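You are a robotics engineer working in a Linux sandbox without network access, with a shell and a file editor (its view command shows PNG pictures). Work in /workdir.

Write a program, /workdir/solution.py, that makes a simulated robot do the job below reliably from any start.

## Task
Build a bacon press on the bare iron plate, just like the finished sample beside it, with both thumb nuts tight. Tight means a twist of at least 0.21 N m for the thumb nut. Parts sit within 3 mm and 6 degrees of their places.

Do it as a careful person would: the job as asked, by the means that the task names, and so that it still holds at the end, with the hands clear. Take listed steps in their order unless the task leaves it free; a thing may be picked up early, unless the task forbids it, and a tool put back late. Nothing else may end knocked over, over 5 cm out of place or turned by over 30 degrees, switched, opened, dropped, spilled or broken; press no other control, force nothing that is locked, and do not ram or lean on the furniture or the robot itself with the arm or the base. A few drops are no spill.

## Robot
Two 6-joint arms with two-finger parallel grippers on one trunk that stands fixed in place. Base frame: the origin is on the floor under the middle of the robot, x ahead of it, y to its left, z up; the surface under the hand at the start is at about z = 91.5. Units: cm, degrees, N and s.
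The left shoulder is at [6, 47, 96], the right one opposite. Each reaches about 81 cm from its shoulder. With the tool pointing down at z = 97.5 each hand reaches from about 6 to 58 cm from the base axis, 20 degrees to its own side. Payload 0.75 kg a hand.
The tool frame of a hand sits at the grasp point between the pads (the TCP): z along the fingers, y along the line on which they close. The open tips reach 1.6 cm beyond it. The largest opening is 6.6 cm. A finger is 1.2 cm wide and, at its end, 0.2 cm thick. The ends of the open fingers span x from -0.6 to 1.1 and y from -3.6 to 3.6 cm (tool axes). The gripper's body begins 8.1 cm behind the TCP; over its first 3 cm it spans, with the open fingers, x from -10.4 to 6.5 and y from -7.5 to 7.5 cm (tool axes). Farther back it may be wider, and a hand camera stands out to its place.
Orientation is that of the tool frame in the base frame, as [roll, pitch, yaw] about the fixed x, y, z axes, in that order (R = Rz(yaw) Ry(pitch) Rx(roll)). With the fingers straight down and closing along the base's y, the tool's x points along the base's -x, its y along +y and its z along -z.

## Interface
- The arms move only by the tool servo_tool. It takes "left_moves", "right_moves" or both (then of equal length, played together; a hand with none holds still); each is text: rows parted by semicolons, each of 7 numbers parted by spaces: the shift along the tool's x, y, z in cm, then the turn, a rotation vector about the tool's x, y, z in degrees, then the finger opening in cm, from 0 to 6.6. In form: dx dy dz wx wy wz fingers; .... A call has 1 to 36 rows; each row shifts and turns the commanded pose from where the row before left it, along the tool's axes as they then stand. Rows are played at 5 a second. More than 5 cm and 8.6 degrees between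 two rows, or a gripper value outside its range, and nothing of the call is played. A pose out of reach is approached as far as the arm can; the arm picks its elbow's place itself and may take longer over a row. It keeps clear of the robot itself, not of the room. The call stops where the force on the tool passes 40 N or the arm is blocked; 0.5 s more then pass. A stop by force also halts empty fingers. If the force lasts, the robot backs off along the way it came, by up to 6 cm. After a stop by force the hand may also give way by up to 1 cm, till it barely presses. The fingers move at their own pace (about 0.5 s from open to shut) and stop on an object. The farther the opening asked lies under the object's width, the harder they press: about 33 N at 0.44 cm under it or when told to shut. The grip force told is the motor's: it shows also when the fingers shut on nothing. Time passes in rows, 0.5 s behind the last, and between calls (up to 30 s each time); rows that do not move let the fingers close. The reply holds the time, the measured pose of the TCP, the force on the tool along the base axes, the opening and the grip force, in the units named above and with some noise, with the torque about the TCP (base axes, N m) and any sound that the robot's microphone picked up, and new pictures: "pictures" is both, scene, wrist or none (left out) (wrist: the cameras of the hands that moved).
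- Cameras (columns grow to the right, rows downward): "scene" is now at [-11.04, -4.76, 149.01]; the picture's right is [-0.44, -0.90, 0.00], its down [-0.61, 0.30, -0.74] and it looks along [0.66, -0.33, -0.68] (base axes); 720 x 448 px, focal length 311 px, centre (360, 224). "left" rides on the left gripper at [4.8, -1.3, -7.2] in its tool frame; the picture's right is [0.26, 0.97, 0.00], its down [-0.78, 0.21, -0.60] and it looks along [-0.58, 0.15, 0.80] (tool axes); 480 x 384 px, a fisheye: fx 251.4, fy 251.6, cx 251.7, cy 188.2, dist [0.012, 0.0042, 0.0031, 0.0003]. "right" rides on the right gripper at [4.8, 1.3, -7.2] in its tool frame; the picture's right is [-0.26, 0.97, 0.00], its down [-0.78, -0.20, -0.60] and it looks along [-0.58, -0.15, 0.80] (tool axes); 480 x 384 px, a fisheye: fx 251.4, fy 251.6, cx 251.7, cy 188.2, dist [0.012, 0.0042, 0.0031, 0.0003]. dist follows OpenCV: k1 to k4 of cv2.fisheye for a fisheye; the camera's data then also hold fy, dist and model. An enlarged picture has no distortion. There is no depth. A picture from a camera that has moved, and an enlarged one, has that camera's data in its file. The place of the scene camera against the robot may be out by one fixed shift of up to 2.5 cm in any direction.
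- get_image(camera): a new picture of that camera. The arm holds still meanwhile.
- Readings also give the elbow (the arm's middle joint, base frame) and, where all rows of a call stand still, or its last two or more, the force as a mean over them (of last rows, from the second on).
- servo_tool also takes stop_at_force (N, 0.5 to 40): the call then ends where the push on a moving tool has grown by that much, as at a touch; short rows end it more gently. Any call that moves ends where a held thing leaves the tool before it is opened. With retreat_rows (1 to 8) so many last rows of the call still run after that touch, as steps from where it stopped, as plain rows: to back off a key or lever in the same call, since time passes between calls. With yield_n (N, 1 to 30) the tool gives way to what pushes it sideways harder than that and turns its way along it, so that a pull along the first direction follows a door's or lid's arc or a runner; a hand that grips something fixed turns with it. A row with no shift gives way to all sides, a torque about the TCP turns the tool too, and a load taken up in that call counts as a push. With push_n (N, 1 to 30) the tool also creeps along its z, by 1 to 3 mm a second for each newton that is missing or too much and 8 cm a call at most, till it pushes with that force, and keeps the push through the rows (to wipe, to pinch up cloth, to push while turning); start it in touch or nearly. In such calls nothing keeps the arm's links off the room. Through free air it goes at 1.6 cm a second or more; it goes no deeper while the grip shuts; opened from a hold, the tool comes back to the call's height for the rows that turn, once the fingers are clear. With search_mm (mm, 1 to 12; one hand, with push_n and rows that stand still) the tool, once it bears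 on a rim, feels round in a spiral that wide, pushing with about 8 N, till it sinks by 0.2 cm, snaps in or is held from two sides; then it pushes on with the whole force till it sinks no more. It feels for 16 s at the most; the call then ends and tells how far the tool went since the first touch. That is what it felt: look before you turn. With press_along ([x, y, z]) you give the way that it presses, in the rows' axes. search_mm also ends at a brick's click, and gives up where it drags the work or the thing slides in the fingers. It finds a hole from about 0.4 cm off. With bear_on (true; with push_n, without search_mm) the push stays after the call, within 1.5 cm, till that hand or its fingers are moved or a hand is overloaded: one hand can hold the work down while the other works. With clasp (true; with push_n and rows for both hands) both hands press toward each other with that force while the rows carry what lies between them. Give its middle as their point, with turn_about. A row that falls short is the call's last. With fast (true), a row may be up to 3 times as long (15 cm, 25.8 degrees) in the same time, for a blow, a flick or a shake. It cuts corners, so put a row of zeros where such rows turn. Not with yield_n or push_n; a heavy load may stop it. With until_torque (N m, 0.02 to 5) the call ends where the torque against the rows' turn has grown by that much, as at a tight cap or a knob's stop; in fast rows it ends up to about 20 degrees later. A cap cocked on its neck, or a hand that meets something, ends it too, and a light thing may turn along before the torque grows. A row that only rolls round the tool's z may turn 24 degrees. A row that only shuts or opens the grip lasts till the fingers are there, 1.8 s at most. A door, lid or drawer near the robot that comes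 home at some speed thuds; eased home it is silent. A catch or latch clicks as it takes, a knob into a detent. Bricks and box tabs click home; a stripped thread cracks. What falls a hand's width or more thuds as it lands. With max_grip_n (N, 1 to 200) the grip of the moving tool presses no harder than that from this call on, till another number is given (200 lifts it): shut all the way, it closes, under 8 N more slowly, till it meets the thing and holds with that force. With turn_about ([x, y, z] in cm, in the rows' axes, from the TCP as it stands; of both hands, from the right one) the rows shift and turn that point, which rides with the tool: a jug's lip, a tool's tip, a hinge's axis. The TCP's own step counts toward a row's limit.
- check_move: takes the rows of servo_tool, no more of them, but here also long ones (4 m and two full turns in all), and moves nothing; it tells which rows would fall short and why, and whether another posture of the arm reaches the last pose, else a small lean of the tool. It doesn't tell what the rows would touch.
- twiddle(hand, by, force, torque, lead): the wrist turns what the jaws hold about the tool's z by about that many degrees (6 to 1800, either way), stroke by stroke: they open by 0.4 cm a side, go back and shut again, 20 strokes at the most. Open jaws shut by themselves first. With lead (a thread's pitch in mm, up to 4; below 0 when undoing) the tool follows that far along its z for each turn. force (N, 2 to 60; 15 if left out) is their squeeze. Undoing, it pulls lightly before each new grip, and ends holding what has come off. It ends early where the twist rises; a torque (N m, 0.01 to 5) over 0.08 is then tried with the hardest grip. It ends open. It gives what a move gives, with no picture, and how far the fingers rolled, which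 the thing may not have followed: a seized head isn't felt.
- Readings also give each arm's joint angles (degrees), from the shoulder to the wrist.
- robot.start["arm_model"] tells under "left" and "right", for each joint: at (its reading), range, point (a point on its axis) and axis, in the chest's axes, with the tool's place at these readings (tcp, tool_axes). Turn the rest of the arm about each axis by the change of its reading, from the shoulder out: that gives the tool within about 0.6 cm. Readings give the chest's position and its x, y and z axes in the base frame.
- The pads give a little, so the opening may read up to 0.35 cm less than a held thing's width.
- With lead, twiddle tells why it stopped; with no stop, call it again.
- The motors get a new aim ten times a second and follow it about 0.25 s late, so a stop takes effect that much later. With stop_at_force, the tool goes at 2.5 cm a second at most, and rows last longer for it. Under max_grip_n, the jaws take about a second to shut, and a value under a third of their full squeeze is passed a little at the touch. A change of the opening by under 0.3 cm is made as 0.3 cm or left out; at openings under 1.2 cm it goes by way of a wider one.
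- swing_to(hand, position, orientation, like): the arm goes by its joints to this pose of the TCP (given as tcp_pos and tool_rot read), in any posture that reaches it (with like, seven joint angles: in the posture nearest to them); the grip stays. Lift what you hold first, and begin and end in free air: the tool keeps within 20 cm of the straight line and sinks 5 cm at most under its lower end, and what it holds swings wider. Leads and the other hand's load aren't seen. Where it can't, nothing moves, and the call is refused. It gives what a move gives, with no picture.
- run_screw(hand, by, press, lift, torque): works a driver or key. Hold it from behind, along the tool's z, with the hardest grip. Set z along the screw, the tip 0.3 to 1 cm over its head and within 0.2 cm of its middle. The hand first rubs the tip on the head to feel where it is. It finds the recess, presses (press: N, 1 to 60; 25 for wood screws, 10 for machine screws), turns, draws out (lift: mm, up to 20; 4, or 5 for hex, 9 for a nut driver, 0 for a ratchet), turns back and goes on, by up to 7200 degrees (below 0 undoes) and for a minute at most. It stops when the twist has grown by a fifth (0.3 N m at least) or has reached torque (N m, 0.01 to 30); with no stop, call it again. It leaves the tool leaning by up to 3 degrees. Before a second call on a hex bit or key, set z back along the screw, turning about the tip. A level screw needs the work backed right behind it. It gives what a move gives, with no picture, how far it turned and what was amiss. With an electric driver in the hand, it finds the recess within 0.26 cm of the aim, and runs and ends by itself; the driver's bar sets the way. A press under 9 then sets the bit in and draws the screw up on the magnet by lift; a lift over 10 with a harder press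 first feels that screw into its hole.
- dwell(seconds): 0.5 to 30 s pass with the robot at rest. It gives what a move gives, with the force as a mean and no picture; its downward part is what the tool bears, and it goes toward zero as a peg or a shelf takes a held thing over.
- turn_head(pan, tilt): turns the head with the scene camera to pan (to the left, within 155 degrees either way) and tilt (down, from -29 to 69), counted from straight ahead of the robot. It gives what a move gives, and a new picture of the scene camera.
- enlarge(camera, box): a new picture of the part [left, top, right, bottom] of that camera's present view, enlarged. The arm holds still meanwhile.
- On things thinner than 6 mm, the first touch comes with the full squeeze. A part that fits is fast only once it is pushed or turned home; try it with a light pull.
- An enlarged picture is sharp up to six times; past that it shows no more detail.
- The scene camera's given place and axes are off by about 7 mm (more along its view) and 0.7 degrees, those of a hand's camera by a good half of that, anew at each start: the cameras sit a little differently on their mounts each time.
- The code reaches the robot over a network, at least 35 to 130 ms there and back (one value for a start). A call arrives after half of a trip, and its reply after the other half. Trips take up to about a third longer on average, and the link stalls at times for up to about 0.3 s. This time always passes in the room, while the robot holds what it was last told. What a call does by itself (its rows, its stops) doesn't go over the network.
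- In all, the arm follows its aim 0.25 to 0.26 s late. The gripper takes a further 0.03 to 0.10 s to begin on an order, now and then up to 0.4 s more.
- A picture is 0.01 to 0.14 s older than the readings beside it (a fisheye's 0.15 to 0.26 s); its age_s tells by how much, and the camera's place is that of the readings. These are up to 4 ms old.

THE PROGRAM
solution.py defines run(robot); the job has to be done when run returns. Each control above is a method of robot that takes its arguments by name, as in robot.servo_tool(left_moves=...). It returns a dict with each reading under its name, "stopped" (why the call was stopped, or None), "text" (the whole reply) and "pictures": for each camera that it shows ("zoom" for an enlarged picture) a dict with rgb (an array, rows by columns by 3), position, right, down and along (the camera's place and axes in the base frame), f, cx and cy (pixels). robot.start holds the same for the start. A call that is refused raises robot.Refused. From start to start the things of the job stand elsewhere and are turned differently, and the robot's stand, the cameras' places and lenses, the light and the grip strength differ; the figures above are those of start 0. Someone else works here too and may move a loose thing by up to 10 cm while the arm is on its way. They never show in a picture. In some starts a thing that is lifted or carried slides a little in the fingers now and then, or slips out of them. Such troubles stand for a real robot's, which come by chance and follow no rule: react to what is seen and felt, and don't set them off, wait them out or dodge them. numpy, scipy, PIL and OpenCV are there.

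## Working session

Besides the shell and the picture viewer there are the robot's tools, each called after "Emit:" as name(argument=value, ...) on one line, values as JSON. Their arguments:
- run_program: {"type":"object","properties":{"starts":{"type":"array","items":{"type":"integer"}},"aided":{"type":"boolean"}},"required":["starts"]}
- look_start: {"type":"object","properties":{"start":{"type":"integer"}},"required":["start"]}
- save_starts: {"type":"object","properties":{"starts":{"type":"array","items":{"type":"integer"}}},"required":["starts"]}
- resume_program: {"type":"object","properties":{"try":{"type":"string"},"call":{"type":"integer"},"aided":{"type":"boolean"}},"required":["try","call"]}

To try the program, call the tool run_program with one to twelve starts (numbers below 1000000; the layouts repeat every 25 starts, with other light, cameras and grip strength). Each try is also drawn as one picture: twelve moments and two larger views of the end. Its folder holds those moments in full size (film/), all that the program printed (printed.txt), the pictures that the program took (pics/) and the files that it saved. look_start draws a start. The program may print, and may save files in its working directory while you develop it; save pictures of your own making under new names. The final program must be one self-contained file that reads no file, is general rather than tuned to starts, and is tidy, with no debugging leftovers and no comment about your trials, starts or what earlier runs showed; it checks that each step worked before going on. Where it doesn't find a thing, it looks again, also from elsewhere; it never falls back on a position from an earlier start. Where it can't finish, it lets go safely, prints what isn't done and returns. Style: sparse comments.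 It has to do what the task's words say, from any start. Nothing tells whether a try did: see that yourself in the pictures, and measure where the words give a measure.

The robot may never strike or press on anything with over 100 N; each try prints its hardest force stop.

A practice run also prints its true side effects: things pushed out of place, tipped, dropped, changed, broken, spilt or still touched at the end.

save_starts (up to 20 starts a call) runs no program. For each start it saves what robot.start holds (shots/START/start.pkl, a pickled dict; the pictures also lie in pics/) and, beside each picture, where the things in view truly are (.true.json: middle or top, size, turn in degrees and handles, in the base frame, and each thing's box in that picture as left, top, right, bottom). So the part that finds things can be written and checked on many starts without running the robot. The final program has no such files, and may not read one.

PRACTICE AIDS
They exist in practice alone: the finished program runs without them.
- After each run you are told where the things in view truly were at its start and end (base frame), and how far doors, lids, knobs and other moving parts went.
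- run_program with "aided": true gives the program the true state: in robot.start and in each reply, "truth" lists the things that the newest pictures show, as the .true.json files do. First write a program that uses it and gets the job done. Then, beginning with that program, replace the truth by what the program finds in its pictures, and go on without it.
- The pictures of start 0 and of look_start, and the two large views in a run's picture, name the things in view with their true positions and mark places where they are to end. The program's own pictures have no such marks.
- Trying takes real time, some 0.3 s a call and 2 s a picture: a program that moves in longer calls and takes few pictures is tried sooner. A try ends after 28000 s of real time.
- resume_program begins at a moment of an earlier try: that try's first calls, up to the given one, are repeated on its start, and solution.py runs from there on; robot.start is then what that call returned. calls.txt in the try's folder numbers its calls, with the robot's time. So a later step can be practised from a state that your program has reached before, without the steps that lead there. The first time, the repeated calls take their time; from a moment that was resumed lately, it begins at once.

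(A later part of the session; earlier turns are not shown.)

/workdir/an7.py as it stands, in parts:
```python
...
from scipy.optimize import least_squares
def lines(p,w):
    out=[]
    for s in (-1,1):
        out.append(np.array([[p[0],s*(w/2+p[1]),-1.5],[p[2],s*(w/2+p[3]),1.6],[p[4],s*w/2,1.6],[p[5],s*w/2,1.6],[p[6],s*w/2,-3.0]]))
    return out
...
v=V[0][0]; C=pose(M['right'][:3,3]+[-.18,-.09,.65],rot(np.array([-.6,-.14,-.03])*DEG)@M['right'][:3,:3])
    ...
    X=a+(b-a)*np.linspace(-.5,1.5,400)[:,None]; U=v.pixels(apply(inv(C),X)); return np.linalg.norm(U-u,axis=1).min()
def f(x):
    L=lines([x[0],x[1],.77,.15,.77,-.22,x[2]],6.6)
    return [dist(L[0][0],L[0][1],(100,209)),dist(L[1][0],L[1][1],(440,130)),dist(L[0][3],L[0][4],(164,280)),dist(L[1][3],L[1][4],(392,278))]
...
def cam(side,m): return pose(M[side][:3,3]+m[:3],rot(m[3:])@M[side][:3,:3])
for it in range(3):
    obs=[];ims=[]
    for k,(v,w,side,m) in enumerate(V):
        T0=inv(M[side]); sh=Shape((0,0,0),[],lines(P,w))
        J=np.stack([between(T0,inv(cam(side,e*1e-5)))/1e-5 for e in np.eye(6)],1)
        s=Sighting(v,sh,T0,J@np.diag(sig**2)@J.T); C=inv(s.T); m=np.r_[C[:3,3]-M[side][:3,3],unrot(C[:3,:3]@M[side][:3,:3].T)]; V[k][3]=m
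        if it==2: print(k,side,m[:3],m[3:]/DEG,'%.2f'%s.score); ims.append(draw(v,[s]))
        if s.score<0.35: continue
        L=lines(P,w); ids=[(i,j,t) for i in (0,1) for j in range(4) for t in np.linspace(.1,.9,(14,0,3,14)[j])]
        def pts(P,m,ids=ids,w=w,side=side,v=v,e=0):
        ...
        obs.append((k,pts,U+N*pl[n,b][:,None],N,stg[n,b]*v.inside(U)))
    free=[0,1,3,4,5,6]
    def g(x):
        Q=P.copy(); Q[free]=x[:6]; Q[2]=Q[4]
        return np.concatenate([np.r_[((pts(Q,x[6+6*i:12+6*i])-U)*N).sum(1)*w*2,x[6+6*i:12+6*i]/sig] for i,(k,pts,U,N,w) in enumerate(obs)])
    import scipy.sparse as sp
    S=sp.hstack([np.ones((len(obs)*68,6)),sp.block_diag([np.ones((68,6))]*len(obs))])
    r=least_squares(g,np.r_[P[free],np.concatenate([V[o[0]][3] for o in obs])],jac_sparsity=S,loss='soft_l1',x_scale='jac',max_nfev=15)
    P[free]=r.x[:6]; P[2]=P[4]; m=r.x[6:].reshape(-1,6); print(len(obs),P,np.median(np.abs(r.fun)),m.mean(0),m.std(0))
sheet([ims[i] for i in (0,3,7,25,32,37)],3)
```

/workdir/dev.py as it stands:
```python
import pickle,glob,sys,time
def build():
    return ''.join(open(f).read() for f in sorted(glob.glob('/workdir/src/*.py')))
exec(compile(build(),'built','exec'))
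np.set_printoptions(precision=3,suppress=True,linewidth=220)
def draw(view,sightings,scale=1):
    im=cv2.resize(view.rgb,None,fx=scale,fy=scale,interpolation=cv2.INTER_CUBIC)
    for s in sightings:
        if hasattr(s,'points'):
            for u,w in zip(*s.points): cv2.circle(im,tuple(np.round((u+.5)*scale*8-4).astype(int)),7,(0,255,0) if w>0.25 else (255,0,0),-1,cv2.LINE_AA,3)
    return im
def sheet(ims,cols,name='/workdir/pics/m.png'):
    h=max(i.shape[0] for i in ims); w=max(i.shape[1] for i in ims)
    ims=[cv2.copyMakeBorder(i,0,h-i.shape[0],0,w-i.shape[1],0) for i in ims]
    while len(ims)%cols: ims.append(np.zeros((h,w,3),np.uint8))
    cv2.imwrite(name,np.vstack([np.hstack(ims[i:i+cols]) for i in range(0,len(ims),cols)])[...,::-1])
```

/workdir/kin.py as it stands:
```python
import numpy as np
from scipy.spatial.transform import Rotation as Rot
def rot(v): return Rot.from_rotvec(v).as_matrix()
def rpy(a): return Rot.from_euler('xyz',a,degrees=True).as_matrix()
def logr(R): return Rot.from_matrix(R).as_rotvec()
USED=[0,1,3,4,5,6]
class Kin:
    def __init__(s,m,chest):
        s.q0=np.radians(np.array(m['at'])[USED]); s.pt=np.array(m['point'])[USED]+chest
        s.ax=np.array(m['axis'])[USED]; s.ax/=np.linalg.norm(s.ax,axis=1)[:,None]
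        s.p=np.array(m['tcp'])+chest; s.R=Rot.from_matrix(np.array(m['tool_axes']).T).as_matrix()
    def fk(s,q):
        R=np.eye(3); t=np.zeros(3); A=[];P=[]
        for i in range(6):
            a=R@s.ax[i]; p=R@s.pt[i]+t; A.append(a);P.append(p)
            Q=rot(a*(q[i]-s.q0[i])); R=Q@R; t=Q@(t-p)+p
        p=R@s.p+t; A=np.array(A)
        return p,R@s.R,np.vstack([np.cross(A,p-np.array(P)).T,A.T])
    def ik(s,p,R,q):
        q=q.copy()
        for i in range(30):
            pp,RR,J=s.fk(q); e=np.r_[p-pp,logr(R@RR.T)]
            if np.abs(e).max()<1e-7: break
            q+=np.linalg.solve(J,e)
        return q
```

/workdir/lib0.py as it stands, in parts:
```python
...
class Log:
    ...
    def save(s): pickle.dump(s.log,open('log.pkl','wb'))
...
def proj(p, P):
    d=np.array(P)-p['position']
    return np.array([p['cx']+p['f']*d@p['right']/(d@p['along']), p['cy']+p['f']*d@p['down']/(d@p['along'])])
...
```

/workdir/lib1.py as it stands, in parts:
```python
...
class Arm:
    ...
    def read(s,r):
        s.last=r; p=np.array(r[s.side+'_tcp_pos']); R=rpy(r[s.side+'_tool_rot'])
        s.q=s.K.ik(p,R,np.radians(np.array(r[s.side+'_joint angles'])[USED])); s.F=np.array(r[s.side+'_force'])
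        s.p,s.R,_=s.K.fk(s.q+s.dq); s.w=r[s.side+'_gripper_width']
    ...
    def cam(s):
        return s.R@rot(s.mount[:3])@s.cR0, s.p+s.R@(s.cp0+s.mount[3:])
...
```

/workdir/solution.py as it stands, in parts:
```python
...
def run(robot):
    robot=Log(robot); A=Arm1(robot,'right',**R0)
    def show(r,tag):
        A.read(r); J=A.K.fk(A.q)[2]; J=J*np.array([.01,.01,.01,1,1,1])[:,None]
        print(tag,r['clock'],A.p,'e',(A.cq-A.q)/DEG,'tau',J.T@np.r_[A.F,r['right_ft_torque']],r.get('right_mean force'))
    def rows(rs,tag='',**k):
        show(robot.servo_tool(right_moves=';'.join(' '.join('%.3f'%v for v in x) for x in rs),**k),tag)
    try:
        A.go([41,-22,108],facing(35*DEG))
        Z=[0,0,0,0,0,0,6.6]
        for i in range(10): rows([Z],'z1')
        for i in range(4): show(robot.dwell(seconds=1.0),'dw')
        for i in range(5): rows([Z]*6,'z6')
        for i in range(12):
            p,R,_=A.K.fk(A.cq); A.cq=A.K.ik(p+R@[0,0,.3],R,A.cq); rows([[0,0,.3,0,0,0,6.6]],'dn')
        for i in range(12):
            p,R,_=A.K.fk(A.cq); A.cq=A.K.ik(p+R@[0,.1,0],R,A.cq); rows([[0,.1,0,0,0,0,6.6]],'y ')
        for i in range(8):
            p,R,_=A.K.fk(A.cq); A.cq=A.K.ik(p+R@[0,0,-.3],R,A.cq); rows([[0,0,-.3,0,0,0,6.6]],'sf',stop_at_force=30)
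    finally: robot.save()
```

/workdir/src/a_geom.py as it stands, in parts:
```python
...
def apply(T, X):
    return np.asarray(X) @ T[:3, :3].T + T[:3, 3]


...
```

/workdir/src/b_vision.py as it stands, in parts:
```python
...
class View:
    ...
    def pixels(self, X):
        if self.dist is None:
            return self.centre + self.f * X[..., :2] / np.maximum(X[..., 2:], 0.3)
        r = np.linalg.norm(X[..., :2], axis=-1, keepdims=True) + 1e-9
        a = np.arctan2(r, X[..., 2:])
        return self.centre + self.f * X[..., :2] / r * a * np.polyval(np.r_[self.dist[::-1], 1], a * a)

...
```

View /workdir/pics/m.png

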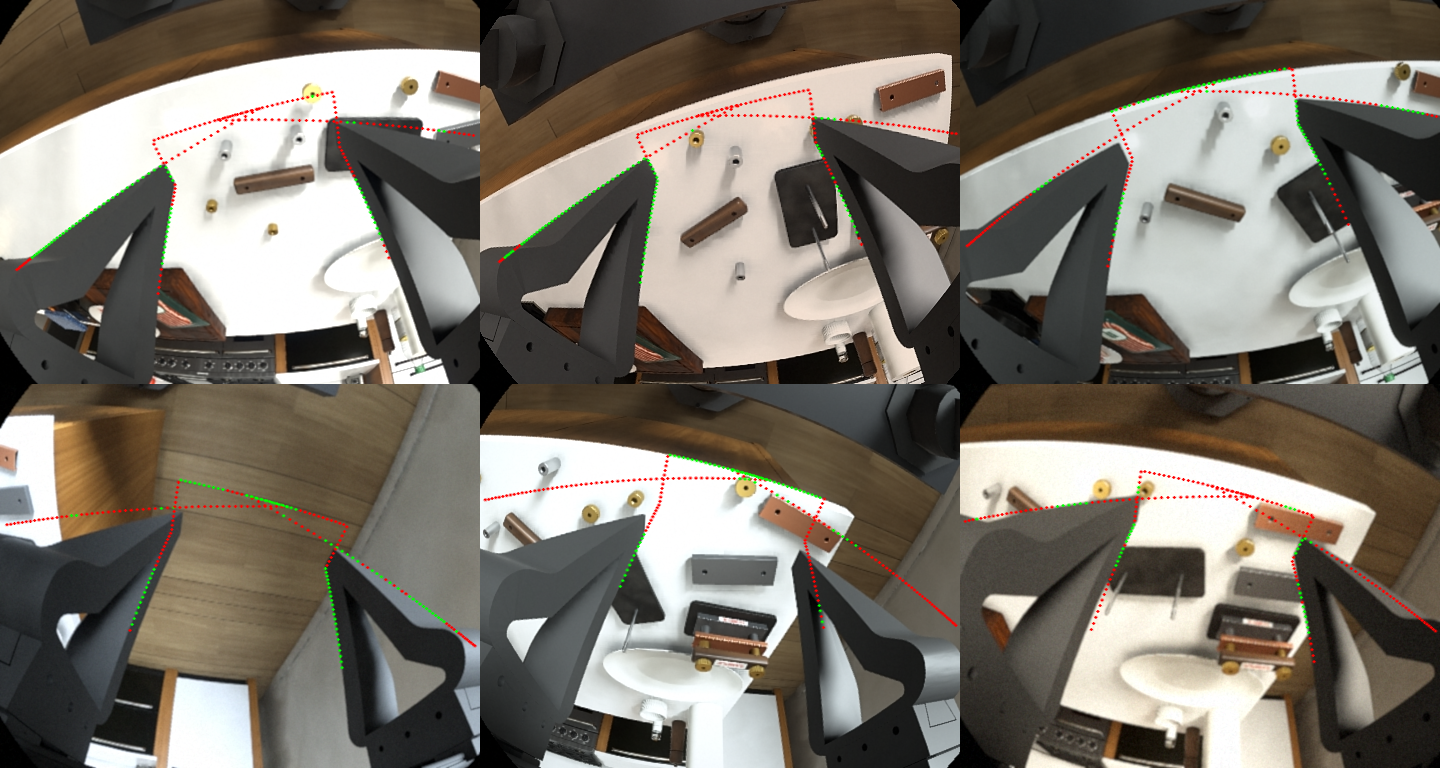

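```bash
cd /workdir && python3 - <<'EOF'
import pickle,cv2,numpy as np
st=pickle.load(open('shots/0/start.pkl','rb')); a=st['pictures']['right']['rgb']
L=pickle.load(open('runs/007_start0/log.pkl','rb'))
for i,(n,k,r) in enumerate(L): print(i,n,k.get('box'),k.get('camera'),list(r.get('pictures',{}) or {}),r.get('right_gripper_width'))
g=lambda a:(255*(a/255.)**0.6).astype(np.uint8)
a=cv2.resize(g(a),None,fx=3,fy=3,interpolation=cv2.INTER_CUBIC)[200:]
for x in range(0,480,40):
    for y in range(80,384,40): cv2.drawMarker(a,(x*3+1,y*3+1-200),(255,0,0),0,7); cv2.putText(a,f'{x},{y}',(x*3+3,y*3-203),0,.3,(255,0,0))
cv2.imwrite('pics/m.png',a[...,::-1])
EOF
```

```text
0 start None None ['scene', 'right', 'left'] 6.6
1 servo_tool None None [] 6.6
2 servo_tool None None ['right'] 6.6
3 servo_tool None None ['right'] 6.6
4 servo_tool None None ['right'] 6.6
5 servo_tool None None ['right'] 6.6
6 enlarge [198, 70, 298, 170] right ['zoom'] None
7 enlarge [302, 104, 372, 174] right ['zoom'] None
8 enlarge [132, 144, 202, 214] right ['zoom'] None
9 servo_tool None None [] 1.98
10 enlarge [198, 112, 298, 212] right ['zoom'] None
11 servo_tool None None [] 0.0
12 enlarge [213, 127, 283, 197] right ['zoom'] None
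13 servo_tool None None [] 6.6
14 servo_tool None None [] 6.6
15 servo_tool None None [] 6.6
16 servo_tool None None [] 6.6
17 enlarge [209, 86, 289, 166] right ['zoom'] None
18 servo_tool None None [] 6.6
19 servo_tool None None ['right'] 6.6
20 servo_tool None None ['right'] 6.6
21 servo_tool None None ['right'] 6.6
22 servo_tool None None ['right'] 6.6
23 enlarge [118, 0, 378, 260] right ['zoom'] None
24 servo_tool None None [] 6.6
25 servo_tool None None [] 6.6
26 servo_tool None None [] 6.6
27 servo_tool None None [] 6.6
28 servo_tool None None [] 6.6
29 servo_tool None None [] 6.6
30 enlarge [201, 75, 301, 175] right ['zoom'] None
31 servo_tool None None [] 6.6
32 servo_tool None None [] 6.6
33 servo_tool None None ['right'] 6.6
34 servo_tool None None ['right'] 6.6
35 servo_tool None None ['right'] 6.6
36 servo_tool None None ['right'] 6.6
37 enlarge [131, 0, 391, 260] right ['zoom'] None
38 servo_tool None None ['right'] 6.6
39 servo_tool None None ['right'] 6.6
40 servo_tool None None ['right'] 6.6
41 servo_tool None None ['right'] 6.6
42 enlarge [201, 68, 301, 168] right ['zoom'] None
43 servo_tool None None ['right'] 6.6
44 servo_tool None None ['right'] 6.6
45 enlarge [120, 0, 380, 260] right ['zoom'] None
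46 swing_to None None [] 6.6
```

View /workdir/pics/m.png

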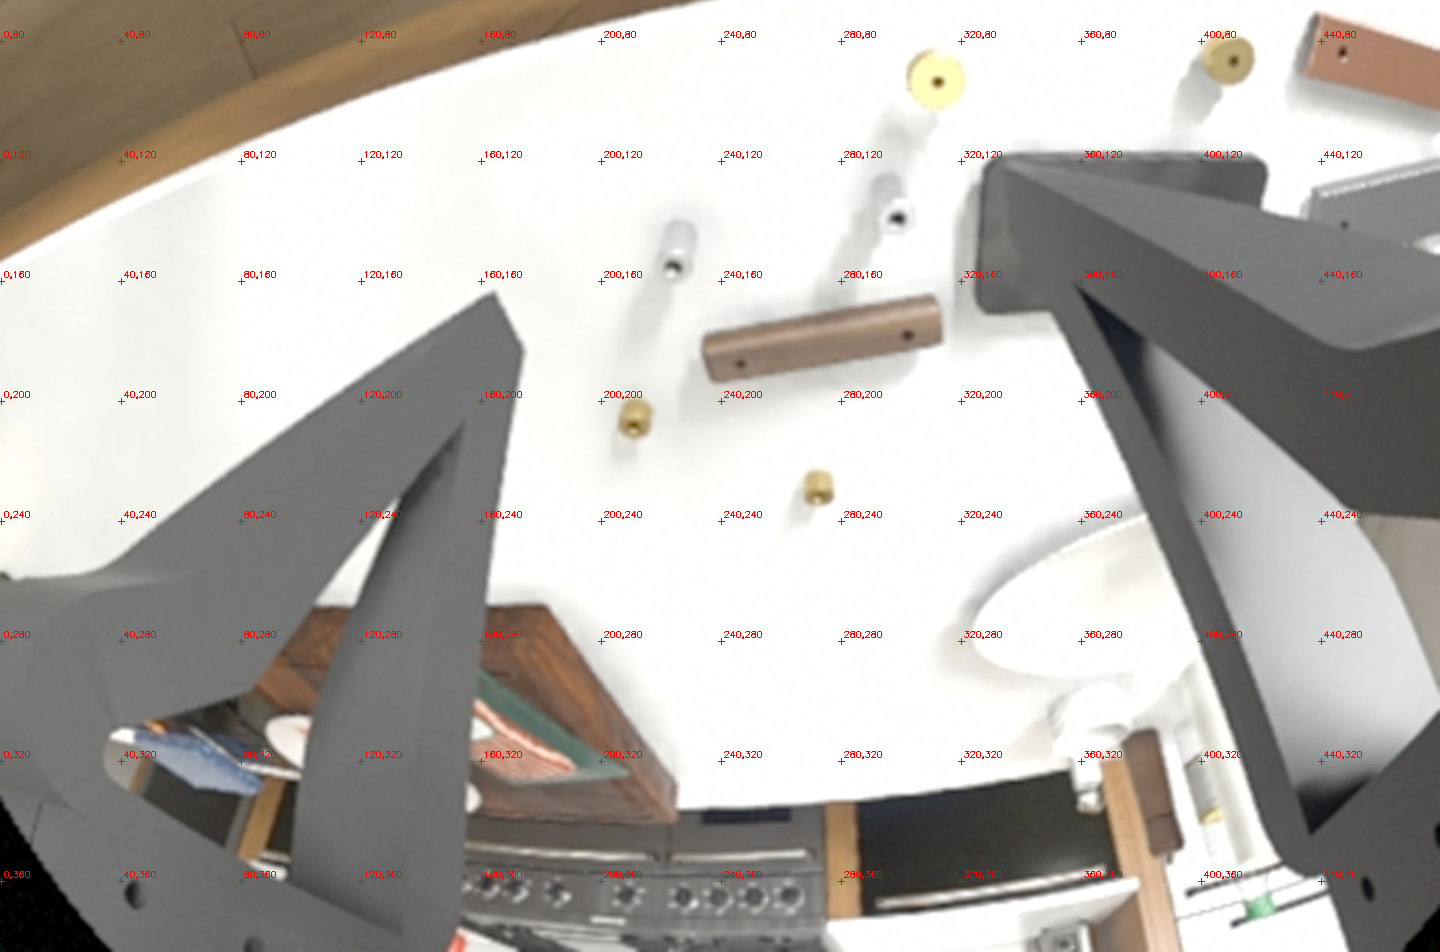

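```bash
cd /workdir && python3 - <<'EOF'
s=open('an7.py').read()
s=s.replace(s[s.index('def lines'):s.index('V=[]')],'''def lines(p,w,side='right'):
    near=1 if side=='right' else -1
    out=[np.array([[p[2],s*w/2,-1.5],[p[4],s*w/2,1.6],[p[5],s*w/2,1.6],[p[6],s*w/2,-3.0]]) for s in (-near,near)]
    out[1][0]=[p[0],near*(w/2+p[1]),-1.5]; out[1]=np.insert(out[1],1,[p[4],near*(w/2+p[3]),1.6],0)
    return out
''')
s=s.replace(s[s.index('def f(x)'):s.index('sig=np')],'''def hit(u):
    U=np.array(u); r=least_squares(lambda x:v.pixels(apply(inv(C),np.array([x[0],u[2],x[1]])))-u[:2],[0,0]); return r.x
for u in ((164.5,163.5,-3.3),(40,251,-3.3),(100,209,-3.3),(174,183,-3.3),(156,340,-3.3),(333,121,3.3),(420,176,3.3),(337,147,3.3),(420,343,3.3)): print(u,hit(u))
a=hit((40,251,-3.3)); b=hit((156,340,-3.3)); xa=.77+(a[0]-.77)*3.1/(1.6-a[1]); xb=-.22+(b[0]+.22)*4.6/(1.6-b[1])
r=least_squares(lambda x:np.r_[v.pixels(apply(inv(C),np.array([.77+(xa-.77)*x[1],3.45+(x[0]-.15)*x[1],1.6-3.1*x[1]])))-(480,152)],[1,1]); print(r.x,r.fun)
P=np.array([xa,r.x[0],xa,.15,.77,-.22,xb]); print(P)
''')
s=s.replace('lines(P,w)','lines(P,w,side)').replace("ids=[(i,j,t) for i in (0,1) for j in range(4) for t in np.linspace(.1,.9,(14,0,3,14)[j])]","ids=[(i,j,t) for i in (0,1) for j in range(3+i) for t in np.linspace(.1,.9,((14,3,14),(14,0,3,14))[i][j])]")
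s=s.replace("free=[0,1,3,4,5,6]","free=[1,2,3,4,5,6]").replace("Q[2]=Q[4]","Q[0]=Q[2]").replace("P[2]=P[4]","P[0]=P[2]").replace("if it==2: print(k,side,m[:3],m[3:]/DEG,'%.2f'%s.score); ims","if it==2: k%5==0 and print(k,side,m[:3],m[3:]/DEG,'%.2f'%s.score); ims")
open('an7.py','w').write(s)
EOF
python3 an7.py
```

```text
right [[-0.256 -0.776 -0.577  4.843]
 [ 0.967 -0.205 -0.153  1.313]
 [ 0.    -0.597  0.802 -7.28 ]
 [ 0.     0.     0.     1.   ]] [0.08  0.064 0.03 ]
left [[ 0.256 -0.776 -0.577  4.852]
 [ 0.967  0.206  0.153 -1.274]
 [ 0.    -0.597  0.803 -7.219]
 [ 0.     0.     0.     1.   ]] [0.042 0.044 0.019]
(164.5, 163.5, -3.3) [0.727 1.642]
(40, 251, -3.3) [ 2.733 -4.524]
(100, 209, -3.3) [ 2.029 -2.538]
(174, 183, -3.3) [-0.232  1.604]
(156, 340, -3.3) [-1.623 -4.361]
(333, 121, 3.3) [0.851 1.515]
(420, 176, 3.3) [ 2.179 -3.882]
(337, 147, 3.3) [-0.121  1.312]
(420, 343, 3.3) [-0.78  -5.596]
[0.553 1.874] [0. 0.]
[ 1.764  0.553  1.764  0.15   0.77  -0.22  -1.302]
50 [ 1.922  0.267  1.922 -0.083  0.956 -0.062 -0.968] 0.2711245520305934 [-0.002  0.015  0.004 -0.     0.     0.   ] [0.249 0.283 0.435 0.013 0.01  0.009]
50 [ 1.93   0.161  1.93  -0.115  0.953 -0.08  -0.876] 0.2503285694007099 [-0.004  0.015  0.012  0.    -0.001 -0.   ] [0.26  0.321 0.455 0.025 0.011 0.006]
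0 right [-0.104 -0.268  0.607] [-1.761 -0.078  0.564] 0.71
5 right [-0.203 -0.215  0.569] [-1.562 -0.158 -1.073] 0.72
10 right [-0.223 -0.235 -0.071] [-1.164 -0.294 -0.152] 0.74
15 right [ 0.326  0.006 -0.706] [-1.363  0.296 -0.312] 0.86
20 right [-0.141 -0.366  0.192] [-1.149 -0.108 -0.244] 0.76
25 left [ 0.378 -0.049 -0.462] [1.502 0.554 0.17 ] 0.74
30 left [ 0.315 -0.009 -0.534] [1.894 0.243 0.228] 0.74
35 left [-0.212  0.388  0.517] [ 1.193 -0.367  0.016] 0.73
40 left [0.293 0.439 0.197] [ 0.808  0.359 -0.262] 0.68
45 left [ 0.052  0.457 -0.227] [ 1.272 -0.204  0.037] 0.74
50 [ 1.939  0.176  1.939 -0.116  0.961 -0.072 -0.865] 0.24061499712839698 [-0.004 -0.018  0.039  0.    -0.    -0.002] [0.276 0.337 0.503 0.026 0.01  0.007]
```

View /workdir/pics/m.png

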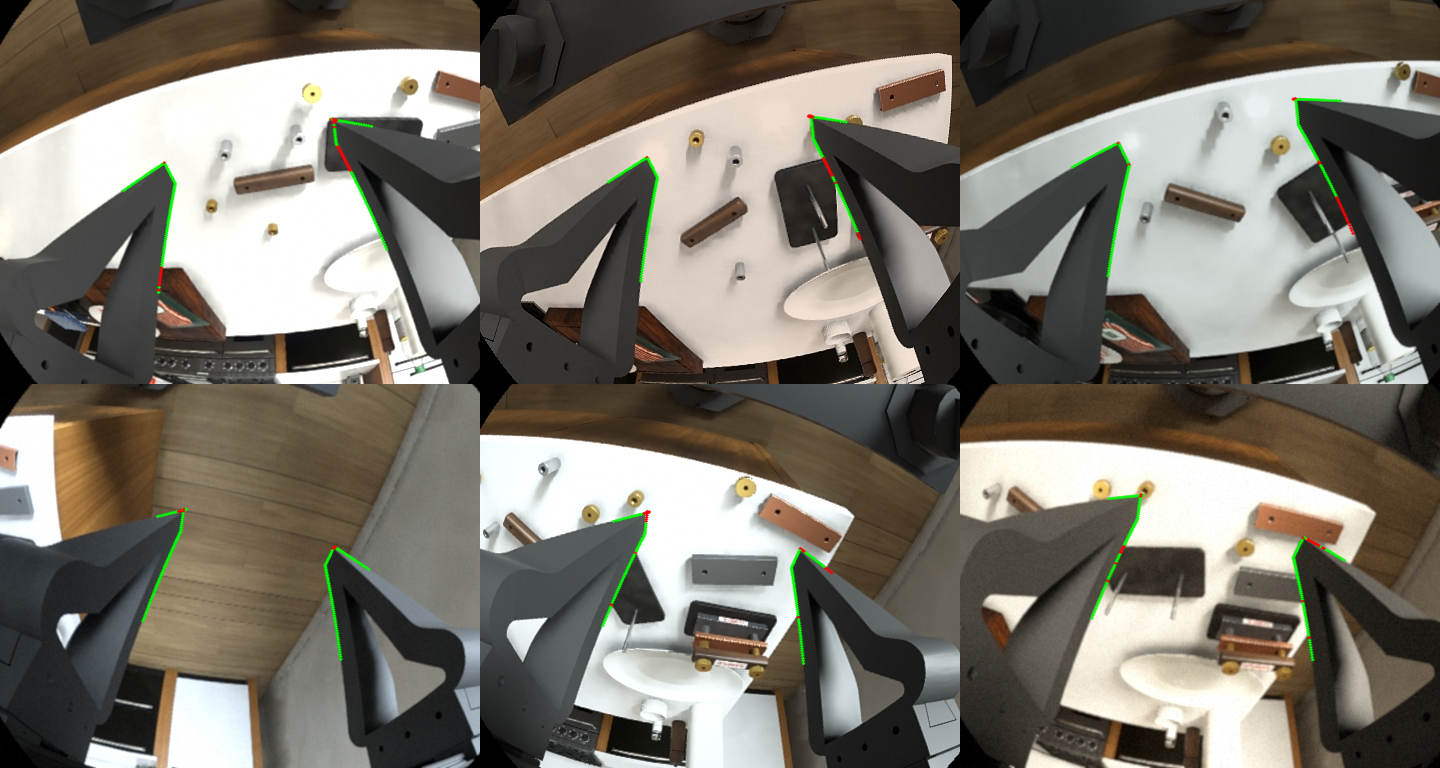

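```bash
cd /workdir && python3 - <<'EOF'
s=open('an7.py').read()
s=s.replace("[[p[2],s*w/2,-1.5],[p[4],s*w/2,1.6],[p[5],s*w/2,1.6],[p[6],s*w/2,-3.0]]","[[p[2],s*(w/2+p[7]),-3.0],[p[4],s*(w/2+p[9]),1.6],[p[5],s*(w/2+p[9]),1.6],[p[6],s*(w/2+p[8]),-3.0]]")
s=s.replace("out[1][0]=[p[0],near*(w/2+p[1]),-1.5]","out[1][0]=[p[0],near*(w/2+p[1]),-3.0]")
s=s.replace("P=np.array([xa,r.x[0],xa,.15,.77,-.22,xb])","P=np.array([2.2,.8,2.2,.15,.77,-.22,-1.,.15,.3,0])")
s=s.replace("free=[1,2,3,4,5,6]","free=[1,2,3,4,5,6,7,8]").replace("x[:6]","x[:8]").replace("x[6+6*i:12+6*i]","x[8+6*i:14+6*i]").replace("len(obs)*68,6","len(obs)*68,8").replace("r.x[6:]","r.x[8:]").replace("range(3):","range(4):").replace("it==2","it==3")
s=s.replace("m.mean(0),m.std(0))","m[:25].mean(0),m[25:].mean(0),m.std(0))")
open('an7.py','w').write(s)
EOF
python3 an7.py | tail -15
```

```text
[ 2.2   0.8   2.2   0.15  0.77 -0.22 -1.    0.15  0.3   0.  ]
50 [ 2.035  1.612  2.035  0.105  0.936 -0.061 -1.471  1.396  0.397  0.   ] 0.19338525487667513 [-0.105 -0.021  0.123 -0.002  0.    -0.002] [ 0.118 -0.019 -0.03  -0.002 -0.    -0.001] [0.333 0.226 0.462 0.005 0.005 0.006]
50 [ 1.835  2.129  1.835  0.091  0.941 -0.082 -1.72   2.112  0.446  0.   ] 0.18175996879341502 [-0.139 -0.033  0.189 -0.001  0.001 -0.001] [ 0.132  0.02  -0.038 -0.    -0.001  0.001] [0.358 0.23  0.468 0.003 0.004 0.005]
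50 [ 1.824  2.156  1.824  0.093  0.943 -0.086 -1.735  2.143  0.45   0.   ] 0.1725811608604209 [-0.133 -0.018  0.166 -0.001  0.001 -0.001] [ 0.132  0.02  -0.037 -0.    -0.001  0.001] [0.361 0.232 0.479 0.003 0.004 0.005]
0 right [-0.088 -0.082  0.694] [-0.484 -0.075  0.386] 0.75
5 right [-0.066  0.431  0.043] [-0.113 -0.037  0.138] 0.78
10 right [-0.298 -0.017 -0.104] [ 0.063  0.263 -0.2  ] 0.78
15 right [ 0.399  0.307 -0.599] [ 0.295 -0.036 -0.317] 0.87
20 right [-0.177 -0.189  0.208] [-0.099  0.207 -0.285] 0.81
25 left [ 0.468 -0.34  -0.319] [-0.207  0.145  0.267] 0.71
30 left [ 0.401 -0.288 -0.401] [ 0.22  -0.148  0.386] 0.78
35 left [-0.228  0.21   0.587] [-0.034 -0.223  0.163] 0.75
40 left [0.432 0.296 0.406] [-0.301 -0.465  0.039] 0.71
45 left [ 0.07   0.279 -0.184] [ 0.17  -0.241  0.149] 0.77
50 [ 1.814  2.175  1.814  0.098  0.937 -0.092 -1.745  2.159  0.452  0.   ] 0.17182237943203482 [-0.132 -0.003  0.14  -0.001  0.002 -0.   ] [ 0.128  0.022 -0.035 -0.    -0.001  0.001] [0.362 0.235 0.461 0.003 0.004 0.005]
```

View /workdir/pics/m.png

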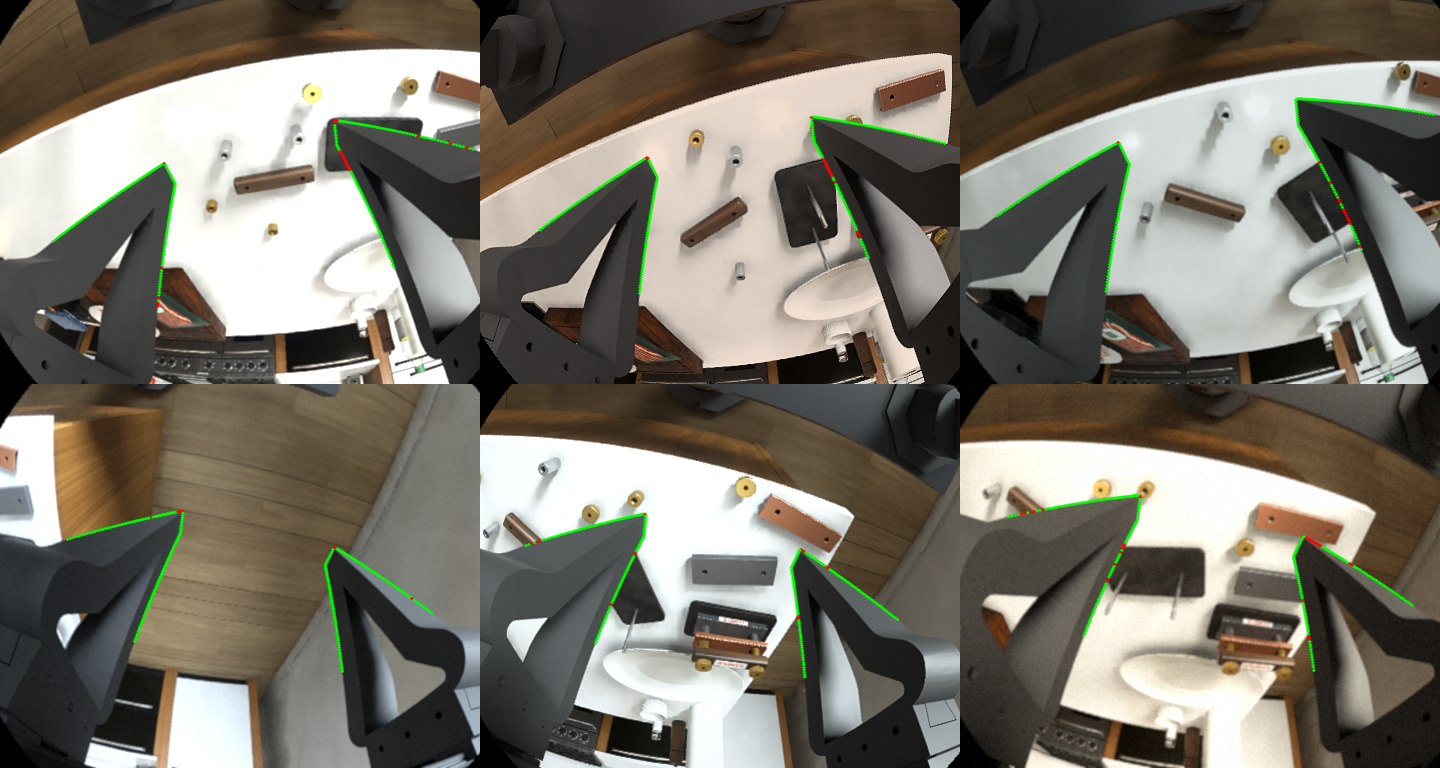

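```bash
cd /workdir && cat > solution.py <<'EOF'
import sys; sys.path.insert(0,'/workdir')
from lib2 import *
from lib0 import proj
def run(robot):
    robot=Log(robot)
    try:
        for side,y in (('right',-47),('left',47)):
            if abs(robot.start[side+'_tcp_pos'][1]-y)>3: robot.swing_to(hand=side,position=[30,y,119],orientation=[180,0,180])
        r=robot.turn_head(pan=-10,tilt=45); cam=r['pictures']['scene']
        for y in (-46,-12,18):
            u,v=proj(cam,[46,y,92]); hw=cam['f']*0.36; hh=hw*448/720
            robot.enlarge(camera='scene',box=[int(u-hw),int(v-hh),int(u+hw),int(v+hh)])
    finally: robot.save()
EOF
```

```text
(no output)
```

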